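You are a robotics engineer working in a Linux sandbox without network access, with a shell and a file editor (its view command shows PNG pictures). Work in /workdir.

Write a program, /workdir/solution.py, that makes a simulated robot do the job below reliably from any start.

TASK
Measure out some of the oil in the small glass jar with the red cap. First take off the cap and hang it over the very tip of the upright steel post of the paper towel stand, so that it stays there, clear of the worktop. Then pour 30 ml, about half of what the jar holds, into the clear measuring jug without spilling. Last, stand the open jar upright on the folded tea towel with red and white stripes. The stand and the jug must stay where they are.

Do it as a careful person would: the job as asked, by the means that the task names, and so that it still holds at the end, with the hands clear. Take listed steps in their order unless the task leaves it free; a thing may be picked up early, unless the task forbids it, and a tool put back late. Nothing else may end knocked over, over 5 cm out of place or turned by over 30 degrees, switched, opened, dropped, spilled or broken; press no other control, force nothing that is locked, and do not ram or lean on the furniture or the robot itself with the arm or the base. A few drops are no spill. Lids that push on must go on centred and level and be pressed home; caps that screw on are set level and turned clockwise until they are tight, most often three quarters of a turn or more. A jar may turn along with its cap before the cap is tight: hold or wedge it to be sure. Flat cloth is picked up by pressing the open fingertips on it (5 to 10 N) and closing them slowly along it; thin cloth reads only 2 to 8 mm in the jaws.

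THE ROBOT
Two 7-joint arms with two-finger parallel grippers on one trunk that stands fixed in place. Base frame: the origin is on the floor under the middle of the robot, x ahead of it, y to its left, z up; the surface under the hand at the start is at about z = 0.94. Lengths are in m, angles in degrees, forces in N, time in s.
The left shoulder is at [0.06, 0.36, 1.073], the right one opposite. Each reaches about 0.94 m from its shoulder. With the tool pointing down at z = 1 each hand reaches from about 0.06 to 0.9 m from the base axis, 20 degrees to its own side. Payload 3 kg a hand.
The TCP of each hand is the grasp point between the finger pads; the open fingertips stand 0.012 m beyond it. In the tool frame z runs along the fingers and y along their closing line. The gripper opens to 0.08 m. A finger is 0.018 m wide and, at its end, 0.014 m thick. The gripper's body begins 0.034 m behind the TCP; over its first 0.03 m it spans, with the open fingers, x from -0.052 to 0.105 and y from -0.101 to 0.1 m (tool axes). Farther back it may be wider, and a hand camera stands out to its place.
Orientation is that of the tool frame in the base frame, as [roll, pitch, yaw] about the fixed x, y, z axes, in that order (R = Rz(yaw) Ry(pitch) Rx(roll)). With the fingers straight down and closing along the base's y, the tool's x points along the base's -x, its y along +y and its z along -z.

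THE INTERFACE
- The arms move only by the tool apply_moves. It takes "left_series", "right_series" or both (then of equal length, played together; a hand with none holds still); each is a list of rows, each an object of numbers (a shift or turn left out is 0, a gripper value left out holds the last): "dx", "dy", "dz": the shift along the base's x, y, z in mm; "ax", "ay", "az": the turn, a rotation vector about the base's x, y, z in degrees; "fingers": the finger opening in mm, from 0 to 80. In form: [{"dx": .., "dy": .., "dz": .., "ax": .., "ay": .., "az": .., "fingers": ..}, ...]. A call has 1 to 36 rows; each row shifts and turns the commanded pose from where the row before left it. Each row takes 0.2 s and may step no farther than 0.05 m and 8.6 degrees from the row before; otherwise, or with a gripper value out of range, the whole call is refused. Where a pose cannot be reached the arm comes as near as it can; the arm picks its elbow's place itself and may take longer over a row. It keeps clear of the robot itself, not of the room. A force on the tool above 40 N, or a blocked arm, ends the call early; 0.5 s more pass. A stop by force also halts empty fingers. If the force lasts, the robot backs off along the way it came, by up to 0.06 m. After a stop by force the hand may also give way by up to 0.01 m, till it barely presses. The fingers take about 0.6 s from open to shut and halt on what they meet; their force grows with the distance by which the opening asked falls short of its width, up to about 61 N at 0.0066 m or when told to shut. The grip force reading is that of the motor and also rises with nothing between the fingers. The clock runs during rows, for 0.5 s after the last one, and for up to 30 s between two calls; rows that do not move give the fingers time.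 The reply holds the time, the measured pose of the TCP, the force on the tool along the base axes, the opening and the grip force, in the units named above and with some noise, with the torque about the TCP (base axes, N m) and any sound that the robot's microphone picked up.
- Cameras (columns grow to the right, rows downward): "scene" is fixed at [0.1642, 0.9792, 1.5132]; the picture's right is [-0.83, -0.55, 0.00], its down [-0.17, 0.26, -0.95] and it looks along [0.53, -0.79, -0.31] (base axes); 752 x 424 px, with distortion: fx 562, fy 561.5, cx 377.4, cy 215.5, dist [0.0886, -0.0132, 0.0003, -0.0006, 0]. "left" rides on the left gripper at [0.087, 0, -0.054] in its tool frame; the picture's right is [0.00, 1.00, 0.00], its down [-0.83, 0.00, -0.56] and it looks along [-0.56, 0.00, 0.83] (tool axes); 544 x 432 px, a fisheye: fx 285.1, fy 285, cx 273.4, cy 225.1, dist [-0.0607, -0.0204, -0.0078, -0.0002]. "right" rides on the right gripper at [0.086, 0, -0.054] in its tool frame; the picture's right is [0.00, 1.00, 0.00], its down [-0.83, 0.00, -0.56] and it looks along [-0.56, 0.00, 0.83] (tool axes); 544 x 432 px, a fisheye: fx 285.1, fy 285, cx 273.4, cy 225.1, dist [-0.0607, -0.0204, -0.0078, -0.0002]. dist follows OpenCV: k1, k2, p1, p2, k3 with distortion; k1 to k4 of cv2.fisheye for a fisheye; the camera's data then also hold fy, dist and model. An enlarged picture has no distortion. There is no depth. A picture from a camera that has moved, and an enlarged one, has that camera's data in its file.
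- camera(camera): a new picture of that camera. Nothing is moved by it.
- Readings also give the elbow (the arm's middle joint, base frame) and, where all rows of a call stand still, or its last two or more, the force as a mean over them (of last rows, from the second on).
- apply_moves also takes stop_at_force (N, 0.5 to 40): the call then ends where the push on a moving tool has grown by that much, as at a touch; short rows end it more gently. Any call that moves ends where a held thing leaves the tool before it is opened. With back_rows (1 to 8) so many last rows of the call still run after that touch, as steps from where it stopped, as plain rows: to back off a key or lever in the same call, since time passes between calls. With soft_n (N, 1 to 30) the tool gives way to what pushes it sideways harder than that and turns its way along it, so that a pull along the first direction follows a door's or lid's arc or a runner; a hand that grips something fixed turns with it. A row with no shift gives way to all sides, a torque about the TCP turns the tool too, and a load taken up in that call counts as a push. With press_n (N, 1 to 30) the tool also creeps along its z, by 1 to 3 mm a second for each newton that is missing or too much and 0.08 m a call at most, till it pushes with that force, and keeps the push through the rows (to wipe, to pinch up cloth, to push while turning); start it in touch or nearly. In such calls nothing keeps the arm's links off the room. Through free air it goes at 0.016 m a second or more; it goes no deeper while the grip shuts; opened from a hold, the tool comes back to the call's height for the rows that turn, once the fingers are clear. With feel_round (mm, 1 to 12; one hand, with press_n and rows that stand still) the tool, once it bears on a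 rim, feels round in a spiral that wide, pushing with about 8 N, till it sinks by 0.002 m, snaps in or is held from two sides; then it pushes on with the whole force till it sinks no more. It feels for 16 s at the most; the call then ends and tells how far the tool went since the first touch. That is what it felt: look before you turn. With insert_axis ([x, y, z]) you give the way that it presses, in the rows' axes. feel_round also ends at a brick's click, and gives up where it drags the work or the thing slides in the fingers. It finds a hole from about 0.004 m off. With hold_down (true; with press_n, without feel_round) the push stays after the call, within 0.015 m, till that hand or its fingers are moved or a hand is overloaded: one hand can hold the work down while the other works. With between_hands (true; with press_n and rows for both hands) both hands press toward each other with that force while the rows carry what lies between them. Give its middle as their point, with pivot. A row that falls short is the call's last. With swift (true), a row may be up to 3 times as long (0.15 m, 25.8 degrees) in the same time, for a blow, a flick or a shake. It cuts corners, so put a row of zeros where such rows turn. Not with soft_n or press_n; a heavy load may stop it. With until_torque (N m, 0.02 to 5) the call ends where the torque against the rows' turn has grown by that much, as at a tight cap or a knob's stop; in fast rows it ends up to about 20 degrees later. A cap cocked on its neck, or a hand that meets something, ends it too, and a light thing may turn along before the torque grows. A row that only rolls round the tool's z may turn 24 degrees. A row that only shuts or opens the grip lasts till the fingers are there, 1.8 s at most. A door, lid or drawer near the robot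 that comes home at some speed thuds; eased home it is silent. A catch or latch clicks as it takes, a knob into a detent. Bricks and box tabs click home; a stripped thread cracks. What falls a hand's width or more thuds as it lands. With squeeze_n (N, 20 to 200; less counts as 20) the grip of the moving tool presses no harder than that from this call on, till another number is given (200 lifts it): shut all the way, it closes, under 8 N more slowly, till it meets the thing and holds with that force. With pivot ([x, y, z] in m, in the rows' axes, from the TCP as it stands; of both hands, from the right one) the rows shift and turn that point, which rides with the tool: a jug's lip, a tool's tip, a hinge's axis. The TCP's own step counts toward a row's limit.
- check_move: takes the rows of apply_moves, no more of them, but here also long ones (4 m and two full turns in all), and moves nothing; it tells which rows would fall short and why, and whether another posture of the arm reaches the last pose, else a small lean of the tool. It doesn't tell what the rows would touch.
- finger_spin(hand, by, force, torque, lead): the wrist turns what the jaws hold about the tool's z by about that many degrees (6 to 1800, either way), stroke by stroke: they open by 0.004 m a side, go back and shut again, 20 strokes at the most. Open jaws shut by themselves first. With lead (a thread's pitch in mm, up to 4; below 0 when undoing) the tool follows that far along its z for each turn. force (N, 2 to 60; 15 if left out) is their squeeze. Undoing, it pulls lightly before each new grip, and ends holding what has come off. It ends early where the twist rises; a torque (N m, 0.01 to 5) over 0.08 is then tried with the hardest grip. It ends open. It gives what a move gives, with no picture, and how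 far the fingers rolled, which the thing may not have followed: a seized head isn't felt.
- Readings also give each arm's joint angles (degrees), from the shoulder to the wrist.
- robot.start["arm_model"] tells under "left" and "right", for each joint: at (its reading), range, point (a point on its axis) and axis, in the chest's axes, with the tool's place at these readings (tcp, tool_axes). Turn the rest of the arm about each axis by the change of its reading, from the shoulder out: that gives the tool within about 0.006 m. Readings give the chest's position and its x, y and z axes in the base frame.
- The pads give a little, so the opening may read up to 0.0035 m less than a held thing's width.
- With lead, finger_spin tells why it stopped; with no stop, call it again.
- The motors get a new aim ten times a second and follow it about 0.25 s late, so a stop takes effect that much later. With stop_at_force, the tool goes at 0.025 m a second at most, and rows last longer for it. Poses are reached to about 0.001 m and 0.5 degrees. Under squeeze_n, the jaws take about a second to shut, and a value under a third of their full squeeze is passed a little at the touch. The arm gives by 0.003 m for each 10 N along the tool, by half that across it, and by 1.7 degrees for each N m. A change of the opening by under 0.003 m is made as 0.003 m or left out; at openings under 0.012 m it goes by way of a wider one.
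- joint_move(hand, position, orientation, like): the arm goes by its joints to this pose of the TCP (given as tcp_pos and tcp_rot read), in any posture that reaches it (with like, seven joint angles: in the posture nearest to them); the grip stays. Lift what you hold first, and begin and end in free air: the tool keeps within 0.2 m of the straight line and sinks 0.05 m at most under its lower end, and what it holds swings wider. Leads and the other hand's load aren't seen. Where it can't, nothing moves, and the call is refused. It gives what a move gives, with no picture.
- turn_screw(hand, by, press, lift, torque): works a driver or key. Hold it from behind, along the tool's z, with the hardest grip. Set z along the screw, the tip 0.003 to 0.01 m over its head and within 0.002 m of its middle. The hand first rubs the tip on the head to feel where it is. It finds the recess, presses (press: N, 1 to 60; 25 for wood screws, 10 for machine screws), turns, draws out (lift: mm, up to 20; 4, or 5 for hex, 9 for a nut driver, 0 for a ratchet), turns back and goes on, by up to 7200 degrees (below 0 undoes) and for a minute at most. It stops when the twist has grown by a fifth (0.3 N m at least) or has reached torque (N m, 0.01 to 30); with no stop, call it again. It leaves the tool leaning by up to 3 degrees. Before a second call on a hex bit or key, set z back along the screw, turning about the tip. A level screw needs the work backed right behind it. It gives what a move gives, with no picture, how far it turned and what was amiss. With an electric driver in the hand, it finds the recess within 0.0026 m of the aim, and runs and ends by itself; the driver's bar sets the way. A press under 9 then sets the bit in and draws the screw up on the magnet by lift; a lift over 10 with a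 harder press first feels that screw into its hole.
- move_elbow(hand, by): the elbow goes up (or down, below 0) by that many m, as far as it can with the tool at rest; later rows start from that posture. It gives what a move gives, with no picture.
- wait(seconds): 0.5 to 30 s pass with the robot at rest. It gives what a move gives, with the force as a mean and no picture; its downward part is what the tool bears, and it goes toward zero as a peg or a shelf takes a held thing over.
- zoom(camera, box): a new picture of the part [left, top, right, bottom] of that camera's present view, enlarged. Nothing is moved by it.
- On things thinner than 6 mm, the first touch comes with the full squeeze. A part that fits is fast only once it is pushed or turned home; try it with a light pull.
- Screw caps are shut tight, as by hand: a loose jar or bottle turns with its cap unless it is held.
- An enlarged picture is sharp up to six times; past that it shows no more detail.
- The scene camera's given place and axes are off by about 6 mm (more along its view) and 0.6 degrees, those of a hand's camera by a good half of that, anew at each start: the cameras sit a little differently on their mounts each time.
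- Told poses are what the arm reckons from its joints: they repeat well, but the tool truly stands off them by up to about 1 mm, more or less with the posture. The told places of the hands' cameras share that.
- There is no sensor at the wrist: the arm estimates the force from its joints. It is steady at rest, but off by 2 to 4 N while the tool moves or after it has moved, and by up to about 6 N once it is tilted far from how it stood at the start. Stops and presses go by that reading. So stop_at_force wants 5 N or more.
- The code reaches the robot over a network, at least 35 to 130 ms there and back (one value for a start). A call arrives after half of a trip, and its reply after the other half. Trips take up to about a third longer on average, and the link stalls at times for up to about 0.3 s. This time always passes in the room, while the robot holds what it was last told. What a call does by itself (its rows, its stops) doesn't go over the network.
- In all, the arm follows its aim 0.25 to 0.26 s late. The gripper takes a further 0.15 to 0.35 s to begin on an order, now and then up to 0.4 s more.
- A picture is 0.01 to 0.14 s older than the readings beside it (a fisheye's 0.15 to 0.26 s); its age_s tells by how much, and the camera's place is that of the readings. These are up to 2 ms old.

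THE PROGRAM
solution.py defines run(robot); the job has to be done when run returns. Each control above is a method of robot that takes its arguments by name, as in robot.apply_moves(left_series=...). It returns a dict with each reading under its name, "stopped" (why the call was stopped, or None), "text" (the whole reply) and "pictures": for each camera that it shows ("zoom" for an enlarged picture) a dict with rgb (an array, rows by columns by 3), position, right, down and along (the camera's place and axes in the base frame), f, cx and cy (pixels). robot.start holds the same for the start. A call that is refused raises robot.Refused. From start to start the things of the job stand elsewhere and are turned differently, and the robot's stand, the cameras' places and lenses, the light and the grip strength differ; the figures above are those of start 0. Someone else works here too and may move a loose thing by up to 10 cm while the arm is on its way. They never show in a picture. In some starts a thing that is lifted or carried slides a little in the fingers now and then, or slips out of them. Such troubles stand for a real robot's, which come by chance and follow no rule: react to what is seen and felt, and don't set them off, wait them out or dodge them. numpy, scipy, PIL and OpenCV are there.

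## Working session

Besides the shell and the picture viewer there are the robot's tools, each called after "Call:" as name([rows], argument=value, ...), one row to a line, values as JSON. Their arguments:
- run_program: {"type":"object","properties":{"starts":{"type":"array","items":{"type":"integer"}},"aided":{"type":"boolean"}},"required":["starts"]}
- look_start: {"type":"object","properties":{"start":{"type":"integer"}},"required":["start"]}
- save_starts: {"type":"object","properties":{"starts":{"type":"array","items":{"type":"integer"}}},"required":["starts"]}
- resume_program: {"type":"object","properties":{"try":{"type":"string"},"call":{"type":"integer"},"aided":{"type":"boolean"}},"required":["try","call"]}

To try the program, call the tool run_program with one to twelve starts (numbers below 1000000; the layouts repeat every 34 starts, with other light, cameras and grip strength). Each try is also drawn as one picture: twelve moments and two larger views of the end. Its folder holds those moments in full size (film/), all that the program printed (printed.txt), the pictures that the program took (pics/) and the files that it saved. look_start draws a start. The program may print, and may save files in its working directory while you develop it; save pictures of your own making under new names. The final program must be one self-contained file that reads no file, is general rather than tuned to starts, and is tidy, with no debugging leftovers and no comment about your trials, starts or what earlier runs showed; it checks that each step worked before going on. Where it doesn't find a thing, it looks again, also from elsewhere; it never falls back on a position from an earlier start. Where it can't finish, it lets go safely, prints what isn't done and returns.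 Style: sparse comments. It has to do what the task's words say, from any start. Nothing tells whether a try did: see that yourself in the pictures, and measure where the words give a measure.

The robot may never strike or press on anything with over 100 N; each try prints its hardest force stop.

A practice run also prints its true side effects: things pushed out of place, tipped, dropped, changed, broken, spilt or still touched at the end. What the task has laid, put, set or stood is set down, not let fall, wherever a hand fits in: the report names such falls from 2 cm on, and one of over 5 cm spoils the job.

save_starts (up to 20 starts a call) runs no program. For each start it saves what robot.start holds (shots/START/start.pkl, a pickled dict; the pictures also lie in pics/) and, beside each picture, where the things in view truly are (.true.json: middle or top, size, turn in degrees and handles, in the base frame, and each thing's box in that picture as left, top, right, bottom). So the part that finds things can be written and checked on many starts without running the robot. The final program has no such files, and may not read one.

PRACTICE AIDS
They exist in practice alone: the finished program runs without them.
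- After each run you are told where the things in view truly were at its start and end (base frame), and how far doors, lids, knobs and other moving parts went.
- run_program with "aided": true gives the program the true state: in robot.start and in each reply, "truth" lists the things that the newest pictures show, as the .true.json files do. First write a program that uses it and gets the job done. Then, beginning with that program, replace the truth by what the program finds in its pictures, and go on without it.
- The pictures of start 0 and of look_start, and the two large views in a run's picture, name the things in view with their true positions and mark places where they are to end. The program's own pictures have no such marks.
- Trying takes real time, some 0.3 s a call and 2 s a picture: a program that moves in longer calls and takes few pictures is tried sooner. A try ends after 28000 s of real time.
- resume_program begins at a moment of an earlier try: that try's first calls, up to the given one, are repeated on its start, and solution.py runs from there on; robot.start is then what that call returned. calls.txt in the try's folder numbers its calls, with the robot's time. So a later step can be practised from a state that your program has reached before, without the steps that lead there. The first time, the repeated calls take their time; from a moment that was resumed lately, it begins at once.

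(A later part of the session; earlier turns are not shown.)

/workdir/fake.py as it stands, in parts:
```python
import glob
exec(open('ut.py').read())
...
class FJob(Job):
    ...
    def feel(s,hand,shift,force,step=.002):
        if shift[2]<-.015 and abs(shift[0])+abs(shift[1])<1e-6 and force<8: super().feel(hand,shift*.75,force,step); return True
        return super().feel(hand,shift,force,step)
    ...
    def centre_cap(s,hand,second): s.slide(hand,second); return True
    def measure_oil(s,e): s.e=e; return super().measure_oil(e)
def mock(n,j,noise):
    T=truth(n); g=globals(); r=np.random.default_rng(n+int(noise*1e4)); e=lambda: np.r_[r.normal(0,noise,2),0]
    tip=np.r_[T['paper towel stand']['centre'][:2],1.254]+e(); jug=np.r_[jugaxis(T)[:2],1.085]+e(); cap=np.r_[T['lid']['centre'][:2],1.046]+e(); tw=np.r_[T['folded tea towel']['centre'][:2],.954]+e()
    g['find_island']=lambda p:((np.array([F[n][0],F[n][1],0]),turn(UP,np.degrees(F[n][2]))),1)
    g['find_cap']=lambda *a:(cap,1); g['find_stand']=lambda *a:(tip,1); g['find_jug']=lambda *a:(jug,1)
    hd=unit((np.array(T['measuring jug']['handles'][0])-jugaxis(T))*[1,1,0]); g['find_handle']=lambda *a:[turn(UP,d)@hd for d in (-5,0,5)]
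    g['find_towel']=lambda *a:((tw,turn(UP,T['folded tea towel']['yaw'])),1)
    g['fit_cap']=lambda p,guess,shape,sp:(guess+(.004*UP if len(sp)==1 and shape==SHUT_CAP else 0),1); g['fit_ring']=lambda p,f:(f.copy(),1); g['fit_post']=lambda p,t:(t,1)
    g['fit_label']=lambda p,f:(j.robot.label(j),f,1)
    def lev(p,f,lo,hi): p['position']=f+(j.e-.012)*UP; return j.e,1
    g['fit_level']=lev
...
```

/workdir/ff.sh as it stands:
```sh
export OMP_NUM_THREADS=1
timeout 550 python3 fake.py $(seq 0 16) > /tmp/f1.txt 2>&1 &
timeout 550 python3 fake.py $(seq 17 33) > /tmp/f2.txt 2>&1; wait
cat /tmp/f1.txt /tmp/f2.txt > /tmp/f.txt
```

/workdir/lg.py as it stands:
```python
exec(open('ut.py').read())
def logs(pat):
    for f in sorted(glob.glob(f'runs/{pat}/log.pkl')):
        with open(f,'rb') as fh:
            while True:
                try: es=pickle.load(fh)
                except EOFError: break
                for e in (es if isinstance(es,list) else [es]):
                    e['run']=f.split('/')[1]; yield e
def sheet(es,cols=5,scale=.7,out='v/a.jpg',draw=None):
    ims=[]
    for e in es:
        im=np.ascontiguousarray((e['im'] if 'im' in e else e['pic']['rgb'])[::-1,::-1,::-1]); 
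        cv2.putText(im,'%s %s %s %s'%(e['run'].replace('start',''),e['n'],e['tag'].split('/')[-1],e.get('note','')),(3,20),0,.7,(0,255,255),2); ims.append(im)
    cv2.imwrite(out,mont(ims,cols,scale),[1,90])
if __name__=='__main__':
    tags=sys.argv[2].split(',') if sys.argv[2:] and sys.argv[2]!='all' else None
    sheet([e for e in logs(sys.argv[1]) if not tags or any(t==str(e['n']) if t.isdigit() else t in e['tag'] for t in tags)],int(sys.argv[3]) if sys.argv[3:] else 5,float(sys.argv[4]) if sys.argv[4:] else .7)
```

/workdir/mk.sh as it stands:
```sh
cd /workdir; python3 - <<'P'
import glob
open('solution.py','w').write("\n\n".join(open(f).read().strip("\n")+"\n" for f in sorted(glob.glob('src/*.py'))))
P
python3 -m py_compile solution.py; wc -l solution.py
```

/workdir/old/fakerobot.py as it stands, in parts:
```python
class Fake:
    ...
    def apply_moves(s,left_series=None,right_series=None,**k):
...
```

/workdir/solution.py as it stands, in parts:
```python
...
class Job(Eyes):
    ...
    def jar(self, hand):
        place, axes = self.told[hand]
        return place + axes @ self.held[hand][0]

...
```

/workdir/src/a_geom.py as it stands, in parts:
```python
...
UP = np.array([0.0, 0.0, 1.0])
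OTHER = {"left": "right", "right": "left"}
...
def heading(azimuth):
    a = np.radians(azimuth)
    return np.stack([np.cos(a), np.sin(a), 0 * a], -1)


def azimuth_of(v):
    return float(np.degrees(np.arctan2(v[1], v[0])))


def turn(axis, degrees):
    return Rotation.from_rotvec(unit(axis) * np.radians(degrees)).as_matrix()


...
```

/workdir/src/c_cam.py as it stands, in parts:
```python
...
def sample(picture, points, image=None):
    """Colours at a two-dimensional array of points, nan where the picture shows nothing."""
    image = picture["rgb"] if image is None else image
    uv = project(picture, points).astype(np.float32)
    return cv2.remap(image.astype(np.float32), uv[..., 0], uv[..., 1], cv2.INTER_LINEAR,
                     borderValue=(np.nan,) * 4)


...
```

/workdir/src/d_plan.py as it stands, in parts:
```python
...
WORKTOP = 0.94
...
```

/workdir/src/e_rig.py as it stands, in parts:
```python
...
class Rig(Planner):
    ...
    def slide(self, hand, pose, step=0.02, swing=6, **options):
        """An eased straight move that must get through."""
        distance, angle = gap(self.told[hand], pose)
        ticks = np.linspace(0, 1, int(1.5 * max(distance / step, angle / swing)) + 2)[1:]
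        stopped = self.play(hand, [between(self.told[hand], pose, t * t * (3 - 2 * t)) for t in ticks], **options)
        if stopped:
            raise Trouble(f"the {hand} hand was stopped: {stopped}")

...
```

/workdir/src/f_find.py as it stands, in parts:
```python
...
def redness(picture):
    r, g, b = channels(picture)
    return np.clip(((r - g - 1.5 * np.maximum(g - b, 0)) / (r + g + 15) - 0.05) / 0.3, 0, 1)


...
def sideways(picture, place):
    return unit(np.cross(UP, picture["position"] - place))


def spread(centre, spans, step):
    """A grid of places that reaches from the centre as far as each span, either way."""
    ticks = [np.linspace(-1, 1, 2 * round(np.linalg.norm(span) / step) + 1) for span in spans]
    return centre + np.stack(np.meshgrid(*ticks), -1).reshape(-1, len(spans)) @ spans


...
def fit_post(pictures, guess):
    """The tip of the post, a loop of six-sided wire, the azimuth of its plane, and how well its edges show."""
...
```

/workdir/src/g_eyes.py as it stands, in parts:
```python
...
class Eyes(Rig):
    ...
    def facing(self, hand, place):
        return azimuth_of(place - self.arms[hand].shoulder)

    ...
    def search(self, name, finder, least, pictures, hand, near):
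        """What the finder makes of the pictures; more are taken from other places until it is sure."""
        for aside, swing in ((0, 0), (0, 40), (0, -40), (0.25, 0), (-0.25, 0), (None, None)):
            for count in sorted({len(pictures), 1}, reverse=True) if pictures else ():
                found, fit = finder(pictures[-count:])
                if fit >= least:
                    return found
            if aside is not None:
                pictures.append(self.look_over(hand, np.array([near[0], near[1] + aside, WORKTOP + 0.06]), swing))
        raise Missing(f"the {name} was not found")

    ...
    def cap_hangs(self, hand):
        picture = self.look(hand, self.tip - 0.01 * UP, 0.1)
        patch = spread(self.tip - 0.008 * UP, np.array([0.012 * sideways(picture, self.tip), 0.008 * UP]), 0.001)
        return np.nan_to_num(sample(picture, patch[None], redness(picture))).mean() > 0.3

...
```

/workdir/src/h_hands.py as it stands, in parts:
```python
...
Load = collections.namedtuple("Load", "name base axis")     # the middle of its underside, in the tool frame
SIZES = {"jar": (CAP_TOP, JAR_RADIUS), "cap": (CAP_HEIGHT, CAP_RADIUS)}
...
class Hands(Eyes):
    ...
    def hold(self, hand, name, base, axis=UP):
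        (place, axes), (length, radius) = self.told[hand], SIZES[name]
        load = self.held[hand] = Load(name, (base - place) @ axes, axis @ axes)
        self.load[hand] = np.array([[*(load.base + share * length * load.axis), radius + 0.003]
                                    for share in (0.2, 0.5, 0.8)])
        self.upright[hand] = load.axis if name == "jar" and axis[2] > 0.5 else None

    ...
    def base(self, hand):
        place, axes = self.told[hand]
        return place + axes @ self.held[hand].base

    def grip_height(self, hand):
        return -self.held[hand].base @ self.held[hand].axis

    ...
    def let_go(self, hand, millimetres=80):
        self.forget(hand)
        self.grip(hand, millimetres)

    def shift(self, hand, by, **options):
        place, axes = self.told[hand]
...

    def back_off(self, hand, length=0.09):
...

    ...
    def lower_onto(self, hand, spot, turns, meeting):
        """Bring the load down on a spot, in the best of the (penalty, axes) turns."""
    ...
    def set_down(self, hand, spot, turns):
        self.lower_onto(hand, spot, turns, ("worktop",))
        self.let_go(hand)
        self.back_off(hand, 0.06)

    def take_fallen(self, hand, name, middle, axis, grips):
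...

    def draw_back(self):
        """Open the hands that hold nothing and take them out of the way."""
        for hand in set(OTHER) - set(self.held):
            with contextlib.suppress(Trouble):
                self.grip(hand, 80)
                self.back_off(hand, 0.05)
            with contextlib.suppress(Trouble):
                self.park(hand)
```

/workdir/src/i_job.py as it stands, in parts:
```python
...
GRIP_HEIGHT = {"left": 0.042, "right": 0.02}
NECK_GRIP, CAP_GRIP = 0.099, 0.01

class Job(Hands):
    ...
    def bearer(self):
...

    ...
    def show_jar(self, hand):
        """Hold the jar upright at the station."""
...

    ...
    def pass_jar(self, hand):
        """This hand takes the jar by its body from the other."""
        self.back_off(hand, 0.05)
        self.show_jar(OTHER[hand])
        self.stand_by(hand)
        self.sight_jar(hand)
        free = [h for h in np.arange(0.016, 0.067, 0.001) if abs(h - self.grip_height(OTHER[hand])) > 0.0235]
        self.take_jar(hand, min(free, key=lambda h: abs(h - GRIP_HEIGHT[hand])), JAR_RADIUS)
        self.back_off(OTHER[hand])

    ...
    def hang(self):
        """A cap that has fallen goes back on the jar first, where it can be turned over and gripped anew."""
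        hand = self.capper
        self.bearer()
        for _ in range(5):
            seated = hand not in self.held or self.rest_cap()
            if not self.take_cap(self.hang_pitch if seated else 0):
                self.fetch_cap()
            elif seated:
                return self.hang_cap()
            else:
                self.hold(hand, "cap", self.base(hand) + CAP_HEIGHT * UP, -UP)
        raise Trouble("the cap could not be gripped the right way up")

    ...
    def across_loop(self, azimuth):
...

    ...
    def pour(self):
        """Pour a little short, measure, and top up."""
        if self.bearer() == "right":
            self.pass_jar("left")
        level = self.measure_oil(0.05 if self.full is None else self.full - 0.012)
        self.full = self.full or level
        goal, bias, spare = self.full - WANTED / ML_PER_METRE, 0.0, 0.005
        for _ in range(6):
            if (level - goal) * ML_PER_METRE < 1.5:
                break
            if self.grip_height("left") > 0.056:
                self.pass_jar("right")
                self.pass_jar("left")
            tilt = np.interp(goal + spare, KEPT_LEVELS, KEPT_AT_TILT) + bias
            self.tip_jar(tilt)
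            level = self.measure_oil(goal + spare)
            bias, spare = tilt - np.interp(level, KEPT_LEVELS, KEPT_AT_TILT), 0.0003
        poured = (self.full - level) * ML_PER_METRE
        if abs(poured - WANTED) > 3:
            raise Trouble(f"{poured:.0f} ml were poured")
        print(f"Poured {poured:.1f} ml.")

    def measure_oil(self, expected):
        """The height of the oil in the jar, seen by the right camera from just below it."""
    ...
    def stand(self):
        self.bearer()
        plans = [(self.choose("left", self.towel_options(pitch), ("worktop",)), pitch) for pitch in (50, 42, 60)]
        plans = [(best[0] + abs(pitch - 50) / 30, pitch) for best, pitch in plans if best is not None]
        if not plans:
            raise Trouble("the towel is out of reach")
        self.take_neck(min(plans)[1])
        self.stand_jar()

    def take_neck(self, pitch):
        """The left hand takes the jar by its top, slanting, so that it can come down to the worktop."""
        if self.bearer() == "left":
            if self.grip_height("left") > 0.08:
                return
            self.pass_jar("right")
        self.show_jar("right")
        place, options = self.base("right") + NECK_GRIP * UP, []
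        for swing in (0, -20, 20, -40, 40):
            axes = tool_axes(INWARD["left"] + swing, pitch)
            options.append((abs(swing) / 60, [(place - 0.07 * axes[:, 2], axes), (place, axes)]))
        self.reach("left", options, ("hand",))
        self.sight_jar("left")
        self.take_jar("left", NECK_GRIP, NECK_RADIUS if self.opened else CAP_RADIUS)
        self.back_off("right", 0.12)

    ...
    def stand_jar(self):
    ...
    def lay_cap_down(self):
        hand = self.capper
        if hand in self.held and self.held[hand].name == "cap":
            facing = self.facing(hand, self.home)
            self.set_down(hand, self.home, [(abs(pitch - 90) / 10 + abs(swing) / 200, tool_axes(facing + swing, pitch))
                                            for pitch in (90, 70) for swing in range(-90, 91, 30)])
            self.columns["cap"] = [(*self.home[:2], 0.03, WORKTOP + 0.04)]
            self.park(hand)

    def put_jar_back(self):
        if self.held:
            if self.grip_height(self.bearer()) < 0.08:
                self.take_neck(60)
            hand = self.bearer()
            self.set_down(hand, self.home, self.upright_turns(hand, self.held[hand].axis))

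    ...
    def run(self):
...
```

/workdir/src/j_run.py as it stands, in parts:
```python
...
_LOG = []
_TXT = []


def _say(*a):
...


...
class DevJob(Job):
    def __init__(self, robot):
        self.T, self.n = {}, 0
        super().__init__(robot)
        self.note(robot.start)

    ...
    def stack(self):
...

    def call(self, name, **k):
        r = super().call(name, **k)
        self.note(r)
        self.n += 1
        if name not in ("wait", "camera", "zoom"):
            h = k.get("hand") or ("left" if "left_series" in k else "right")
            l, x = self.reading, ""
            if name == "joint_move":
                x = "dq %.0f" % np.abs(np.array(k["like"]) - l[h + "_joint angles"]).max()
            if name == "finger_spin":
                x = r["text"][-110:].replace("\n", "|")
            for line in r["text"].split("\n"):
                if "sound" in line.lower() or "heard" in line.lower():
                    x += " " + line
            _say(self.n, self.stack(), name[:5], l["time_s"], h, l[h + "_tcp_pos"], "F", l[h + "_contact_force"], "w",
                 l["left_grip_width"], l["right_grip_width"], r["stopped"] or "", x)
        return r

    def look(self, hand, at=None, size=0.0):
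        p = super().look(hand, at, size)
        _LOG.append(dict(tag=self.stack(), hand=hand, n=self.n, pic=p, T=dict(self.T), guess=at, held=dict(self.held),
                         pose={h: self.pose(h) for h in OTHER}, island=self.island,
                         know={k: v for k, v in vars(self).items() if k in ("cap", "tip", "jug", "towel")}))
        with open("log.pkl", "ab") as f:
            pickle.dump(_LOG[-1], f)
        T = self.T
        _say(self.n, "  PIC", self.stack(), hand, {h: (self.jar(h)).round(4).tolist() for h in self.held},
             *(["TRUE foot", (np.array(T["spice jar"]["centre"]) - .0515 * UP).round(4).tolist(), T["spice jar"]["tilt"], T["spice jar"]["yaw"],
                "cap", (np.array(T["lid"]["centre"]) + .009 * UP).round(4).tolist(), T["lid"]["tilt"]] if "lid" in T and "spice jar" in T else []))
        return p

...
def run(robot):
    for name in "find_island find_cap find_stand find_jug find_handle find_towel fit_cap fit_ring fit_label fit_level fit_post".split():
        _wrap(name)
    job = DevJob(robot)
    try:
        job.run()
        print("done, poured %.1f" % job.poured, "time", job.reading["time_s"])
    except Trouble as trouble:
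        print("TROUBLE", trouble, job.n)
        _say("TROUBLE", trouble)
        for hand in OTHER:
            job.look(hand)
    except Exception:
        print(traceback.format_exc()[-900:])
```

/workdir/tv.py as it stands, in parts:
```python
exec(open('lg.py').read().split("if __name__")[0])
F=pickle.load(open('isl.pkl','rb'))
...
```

```bash
cd /workdir && python3 - <<'P'
def sub(f,a,b,n=1):
    s=open(f).read(); assert s.count(a)>=1,(f,a); open(f,'w').write(s.replace(a,b) if n==0 else s.replace(a,b,n))
f='src/g_eyes.py'
sub(f,'''            for count in sorted({len(pictures), 1}, reverse=True) if pictures else ():
                found, fit = finder(pictures[-count:])
''','''            for shown in (pictures, pictures[-1:])[:len(pictures)]:
                found, fit = finder(shown)
''')
f='src/h_hands.py'
sub(f,'''        load = self.held[hand] = Load(name, (base - place) @ axes, axis @ axes)
''','''        centred = [1, 0, 1] if name == "cap" else 1
        load = self.held[hand] = Load(name, (base - place) @ axes * centred, axis @ axes)
''')
sub(f,'''        self.lower_onto(hand, spot, turns, ("worktop",))
        self.let_go(hand)
        self.back_off(hand, 0.06)
''','''        name = self.held[hand].name
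        self.lower_onto(hand, spot, turns, ("worktop",))
        self.let_go(hand)
        self.columns[name] = [(*spot[:2], 0.025, spot[2] + SIZES[name][0])]
        self.back_off(hand, 0.06)
''')
sub(f,'for hand in set(OTHER) - set(self.held):','for hand in [hand for hand in OTHER if hand not in self.held]:')
f='src/i_job.py'
sub(f,'''            self.columns["cap"] = [(*self.home[:2], 0.03, WORKTOP + 0.04)]
''','')
sub(f,'''        """This hand takes the jar by its body from the other."""
''','''        """This hand takes the jar by its body, if the other has it."""
        if self.bearer() == hand:
            return
''')
sub(f,'''        if self.bearer() == "right":
            self.pass_jar("left")
        level''','''        self.pass_jar("left")
        level''')
sub(f,'''        self.bearer()
        plans = [(self''','''        if self.grip_height(self.bearer()) < BODY_TOP:
            self.pass_jar("right")
            self.take_neck(self.towel_pitch())
        self.stand_jar()

    def towel_pitch(self):
        plans = [(self''')
sub(f,'''        self.take_neck(min(plans)[1])
        self.stand_jar()
''','''        return min(plans)[1]
''')
sub(f,'''        if self.bearer() == "left":
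            if self.grip_height("left") > 0.08:
                return
            self.pass_jar("right")
        self.show_jar("right")
''','''        self.show_jar("right")
''')
sub(f,'''        if self.held:
            if self.grip_height(self.bearer()) < 0.08:
                self.take_neck(60)
''','''        if any(load.name == "jar" for load in self.held.values()):
            if self.grip_height(self.bearer()) < BODY_TOP:
                self.pass_jar("right")
                self.take_neck(60)
''')
sub(f,'NECK_GRIP, CAP_GRIP = 0.099, 0.01','BODY_TOP, NECK_GRIP, CAP_GRIP = 0.08, 0.099, 0.01')
f='src/j_run.py'
s=open(f).read()
s=s.replace("self.jar(h)","self.base(h)")
s=s.replace('''    def call(self, name, **k):
        r = super().call(name, **k)
''','''    def draw_back(self):
        _say("DRAW BACK", sys._getframe(1).f_locals.get("reason"))
        if sys._getframe(1).f_locals.get("reason"):
            print("trouble at call", self.n, sys._getframe(1).f_locals.get("reason"))
        super().draw_back()

    def drop(self, hand):
        self.dropped = True
        self.robot.apply_moves(**{hand + "_series": [{"fingers": 60}, {}, {}, {}, {}, {}]})
        self.robot.apply_moves(**{hand + "_series": [{"fingers": 0}, {}, {}, {}]}, squeeze_n=200)
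        self.n += 2
        _say("DEV DROP")
        print("dev drop", DROP)
        self.call("wait", seconds=2)

    def give_to_holder(self):
        if DROP == "jar" and not self.dropped:
            p, R = self.told[self.capper]
            a = self.robot.start["left_tcp_pos"][0] * 1e4 * 37
            self.slide(self.capper, (p - 0.04 * UP, turn(heading(self.facing(self.capper, p) + 90 + a % 120 - 60), 38 if a % 2 < 1 else -38) @ R))
            self.drop(self.capper)
        super().give_to_holder()

    def see_post(self, hand, poses):
        if DROP == "cap" and not self.dropped:
            self.drop(hand)
        return super().see_post(hand, poses)

    def call(self, name, **k):
        try:
            r = super().call(name, **k)
        except Trouble as e:
            self.n += 1
            _say(self.n, self.stack(), name, "RAISED", e, self.reading["time_s"], self.reading["left_tcp_pos"], self.reading["right_tcp_pos"])
            raise
''')
s=s.replace("self.T, self.n = {}, 0","self.T, self.n, self.dropped = {}, 0, False")
s=s.replace("_TXT = []\n","_TXT = []\nDROP = None\n")
s=s.replace('''("cap", "tip", "jug", "towel")''','''("cap", "tip", "jug", "towel", "towel_axes", "loop", "jar_axis")''')
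s=s.replace("find_cap find_stand","find_cap find_lie find_stand")
s=s[:s.index("    try:\n        job.run()")]+'''    try:
        job.run()
        print("end", job.n, "time", job.reading["time_s"])
    except Exception:
        print(traceback.format_exc()[-1200:])
'''
open(f,'w').write(s)
f='fake.py'
sub(f,"g['find_cap']=lambda *a:(cap,1)","g['find_cap']=lambda *a,**k:((cap-.011*UP,UP),1)")
sub(f,"g['fit_post']=lambda p,t:(t,1)","g['fit_post']=lambda p,t:(t,T['paper towel stand']['yaw']+float(os.environ.get('LOOP',0)),1)")
sub(f,"def measure_oil(s,e): s.e=e; return super().measure_oil(e)","def measure_oil(s,e): s.e=e; return super().measure_oil(e)\n    def cap_hangs(s,h): s.trace.append('across%.2f'%s.across_loop(azimuth_of(s.told[h][1][:,2]))); return True\n    def draw_back(s): s.trace.append('TROUBLE[%s]'%sys._getframe(1).f_locals.get('reason')); super().draw_back()")
sub(f,"import glob","import glob,os")
sub(f,"super().feel(hand,shift*.75,force,step); return True","super().feel(hand,shift+(.016 if shift[2]<-.04 else .007)*UP,force,step); return True")
P
grep -n "find_cap\|yaw" fake.py | head; python3 - <<'P'
exec(open('/workdir/tv.py').read().replace("open('lg.py')","open('/workdir/lg.py')")) if False else None
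P
cd /workdir; OMP_NUM_THREADS=1 timeout 300 python3 fake.py 0 6 32
```

```text
26:    g['find_cap']=lambda *a,**k:((cap-.011*UP,UP),1); g['find_stand']=lambda *a:(tip,1); g['find_jug']=lambda *a:(jug,1)
28:    g['find_towel']=lambda *a:((tw,turn(UP,T['folded tea towel']['yaw'])),1)
29:    g['fit_cap']=lambda p,guess,shape,sp:(guess+(.004*UP if len(sp)==1 and shape==SHUT_CAP else 0),1); g['fit_ring']=lambda p,f:(f.copy(),1); g['fit_post']=lambda p,t:(t,T['paper towel stand']['yaw']+float(os.environ.get('LOOP',0)),1)
Poured 29.6 ml.
0 right ok 155 203s cpu 10 look_ov:0.1/158 prepare:1.8/12 park:0.2/156 grip_fr:1.4/18 present:0.2/183 stand_b:0.6/29 present:0.3/72 stand_b:0.6/22 unscrew:0.5/28 take_ca:0.1/92 take_ca:0.3/64 hang_ca:1.8/12 hang_ca:2.3/12 across0.33 measure:0.5/50 tip_jar:0.2/67 show_ja:0.2/122 measure:0.0/51 tip_jar:0.2/67 show_ja:0.2/117 measure:0.0/50 stand_b:0.2/58 towel_p:0.5/58 towel_p:0.5/53 towel_p:0.5/65 take_ne:0.2/75 stand_j:0.3/48
Poured 29.6 ml.
6 left ok 152 211s cpu 14 look_ov:0.3/141 prepare:- prepare:- prepare:1.8/12 park:0.4/156 grip_fr:1.3/19 present:0.2/185 stand_b:0.4/50 unscrew:0.1/50 take_ca:0.1/83 take_ca:0.4/76 hang_ca:1.8/12 across0.21 stand_b:0.5/58 measure:0.2/51 tip_jar:0.8/67 show_ja:0.3/122 measure:0.0/50 tip_jar:0.8/67 show_ja:0.3/116 measure:0.0/49 stand_b:0.2/58 towel_p:0.7/37 towel_p:0.7/41 towel_p:0.9/32 take_ne:0.2/73 stand_j:0.7/37
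Poured 29.6 ml.
32 right ok 158 206s cpu 11 look_ov:0.3/174 prepare:- prepare:2.0/11 park:0.4/156 grip_fr:1.4/18 present:0.2/182 stand_b:0.6/29 present:0.4/82 stand_b:0.1/36 unscrew:0.7/28 take_ca:0.1/92 take_ca:0.3/65 hang_ca:2.1/11 hang_ca:3.7/11 across0.96 measure:0.3/50 tip_jar:0.2/67 show_ja:0.2/122 measure:0.0/51 tip_jar:0.2/67 show_ja:0.2/117 measure:0.0/50 stand_b:0.2/58 towel_p:0.4/78 towel_p:0.4/64 towel_p:0.4/63 take_ne:0.2/75 stand_j:0.2/78
```

```bash
cd /workdir && cat > t6.py <<'P'
exec(open('tv.py').read())
import collections
runs=collections.defaultdict(list)
for e in logs('01[12]_*'):
    if 'hang_cap' in e['tag']: runs[e['run']].append(e)
for r,es in runs.items():
    posts=[e for e in es if 'see_post' in e['tag']][-3:]
    if len(posts)<3: continue
    last=es[-1]; tip=last['know']['tip']; p=last['pic']
    patch = spread(tip - 0.008 * UP, np.array([0.012 * sideways(p, tip), 0.008 * UP]), 0.001)
    red=np.nan_to_num(sample(p, patch[None], redness(p))).mean()
    q=posts[1]['pic']; patch = spread(tip - 0.008 * UP, np.array([0.012 * sideways(q, tip), 0.008 * UP]), 0.001)
    red0=np.nan_to_num(sample(q, patch[None], redness(q))).mean()
    t,loop,fit=fit_post([e['pic'] for e in posts],posts[0]['know']['tip'])
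    az=azimuth_of(posts[0]['pose'][posts[0]['hand']][1][:,2])
    T=last['T']
    print(r,'red %.2f (bare %.2f)'%(red,red0),'loop %.0f true yaw %.0f az %.0f across %.2f'%(loop,T['paper towel stand']['yaw'],az,abs(np.sin(np.radians(az-loop)))),'fit %.2f'%fit,'lid',T['lid']['centre'],T['lid']['tilt'],flush=True)
P
OMP_NUM_THREADS=1 timeout 500 python3 t6.py
```

```text
011_start34 red 0.91 (bare 0.01) loop 149 true yaw 150 az 19 across 0.77 fit 0.78 lid [0.634, -0.162, 1.246] 8
011_start36 red 0.89 (bare 0.00) loop 83 true yaw 82 az 16 across 0.92 fit 0.75 lid [0.721, -0.17, 1.246] 7
011_start39 red 0.94 (bare 0.03) loop 14 true yaw 14 az 61 across 0.74 fit 0.81 lid [0.66, 0.004, 1.247] 4
011_start40 red 0.95 (bare 0.00) loop 26 true yaw -154 az 14 across 0.20 fit 0.76 lid [0.62, 0.501, 1.246] 7
012_start38 red 1.00 (bare 0.00) loop 104 true yaw 106 az 15 across 1.00 fit 0.66 lid [0.668, -0.194, 1.236] 60
012_start42 red 1.00 (bare 0.01) loop 101 true yaw -81 az 18 across 0.99 fit 0.67 lid [0.667, -0.162, 1.236] 60
012_start43 red 0.98 (bare 0.01) loop 133 true yaw -46 az 11 across 0.85 fit 0.79 lid [0.81, -0.218, 1.236] 60
012_start44 red 0.93 (bare 0.00) loop 101 true yaw 101 az 78 across 0.40 fit 0.73 lid [0.616, -0.002, 1.247] 4
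012_start45 red 0.94 (bare 0.00) loop 31 true yaw -149 az 14 across 0.30 fit 0.75 lid [0.799, -0.187, 1.246] 11
012_start47 red 0.99 (bare 0.00) loop 91 true yaw -89 az 42 across 0.76 fit 0.79 lid [0.785, 0.008, 1.246] 7
012_start52 red 0.93 (bare 0.02) loop 5 true yaw 6 az 22 across 0.30 fit 0.76 lid [0.827, -0.044, 1.246] 7
012_start58 red 0.96 (bare 0.01) loop 169 true yaw -11 az 23 across 0.56 fit 0.68 lid [0.787, -0.054, 1.246] 11
012_start63 red 0.96 (bare 0.01) loop 168 true yaw -11 az 16 across 0.46 fit 0.68 lid [0.834, -0.132, 1.246] 11
```

```bash
cd /workdir && sed -i 's/redness(picture))).mean() > 0.3/redness(picture))).mean() > 0.5/' src/g_eyes.py && sh mk.sh && sh ff.sh; grep -v Poured /tmp/f.txt | awk '{printf "%s %s %s %s %s ", $1,$2,$3,$4,$5; for(i=8;i<=NF;i++) if ($i ~ /across|TROUBLE|hang_ca|:-/) printf "%s ", $i; print ""}'
```

```text
1707 solution.py
0 right ok 155 203s hang_ca:1.8/12 hang_ca:2.3/12 across0.33 
1 right ok 134 182s hang_ca:1.8/12 across0.33 
2 right ok 150 194s hang_ca:1.8/12 hang_ca:2.4/12 across0.10 
3 right ok 153 201s hang_ca:1.8/12 hang_ca:3.3/12 across0.74 
4 right ok 154 203s hang_ca:1.8/12 hang_ca:2.8/12 across0.27 
5 right ok 154 198s hang_ca:1.9/12 hang_ca:2.9/12 across0.73 
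6 left ok 152 211s prepare:- prepare:- hang_ca:1.8/12 across0.21 
7 right ok 154 202s hang_ca:1.8/12 hang_ca:2.8/12 across0.52 
8 right ok 153 201s hang_ca:1.8/12 hang_ca:2.6/12 across0.36 
9 right ok 155 205s hang_ca:1.8/12 hang_ca:2.4/12 across0.21 towel_p:- 
10 right ok 140 185s hang_ca:2.0/12 across0.39 
11 right ok 138 184s hang_ca:1.8/12 across0.31 
12 right ok 157 206s hang_ca:1.8/12 hang_ca:2.5/12 across0.33 
13 right ok 157 205s hang_ca:1.9/12 hang_ca:2.3/12 across0.32 towel_p:- 
14 right ok 151 197s hang_ca:1.8/12 hang_ca:2.5/12 across0.13 
15 right ok 134 180s hang_ca:2.0/12 across0.17 
16 right ok 143 194s hang_ca:1.8/12 across0.20 
17 right ok 143 195s hang_ca:1.8/12 across0.05 
18 right ok 145 198s hang_ca:1.9/12 across0.28 towel_p:- 
19 left ok 171 228s prepare:- prepare:- hang_ca:1.8/12 hang_ca:2.3/12 across0.19 
20 right ok 148 195s hang_ca:1.8/12 hang_ca:3.0/12 across0.52 
21 right ok 151 195s hang_ca:1.8/12 hang_ca:2.1/12 across0.25 
22 right ok 156 207s hang_ca:1.8/12 hang_ca:2.2/12 across0.42 
23 right ok 158 208s hang_ca:1.8/12 hang_ca:3.2/12 across0.82 
24 right ok 141 190s hang_ca:1.8/12 across0.56 
25 right ok 153 199s hang_ca:1.8/12 hang_ca:2.7/12 across0.18 
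26 right ok 142 193s hang_ca:1.8/12 across0.04 
27 right ok 156 204s hang_ca:1.8/12 hang_ca:2.0/12 across0.12 
28 right ok 143 195s hang_ca:1.8/12 across0.56 
29 right ok 135 184s hang_ca:1.8/12 across0.46 
30 right ok 153 197s hang_ca:1.8/12 hang_ca:2.8/12 across0.43 
31 right ok 155 204s hang_ca:1.8/12 hang_ca:2.2/12 across0.27 
32 right ok 158 206s prepare:- hang_ca:2.1/11 hang_ca:3.7/11 across0.96 
33 right ok 152 196s hang_ca:1.8/12 hang_ca:3.4/12 across0.76 towel_p:- 
```

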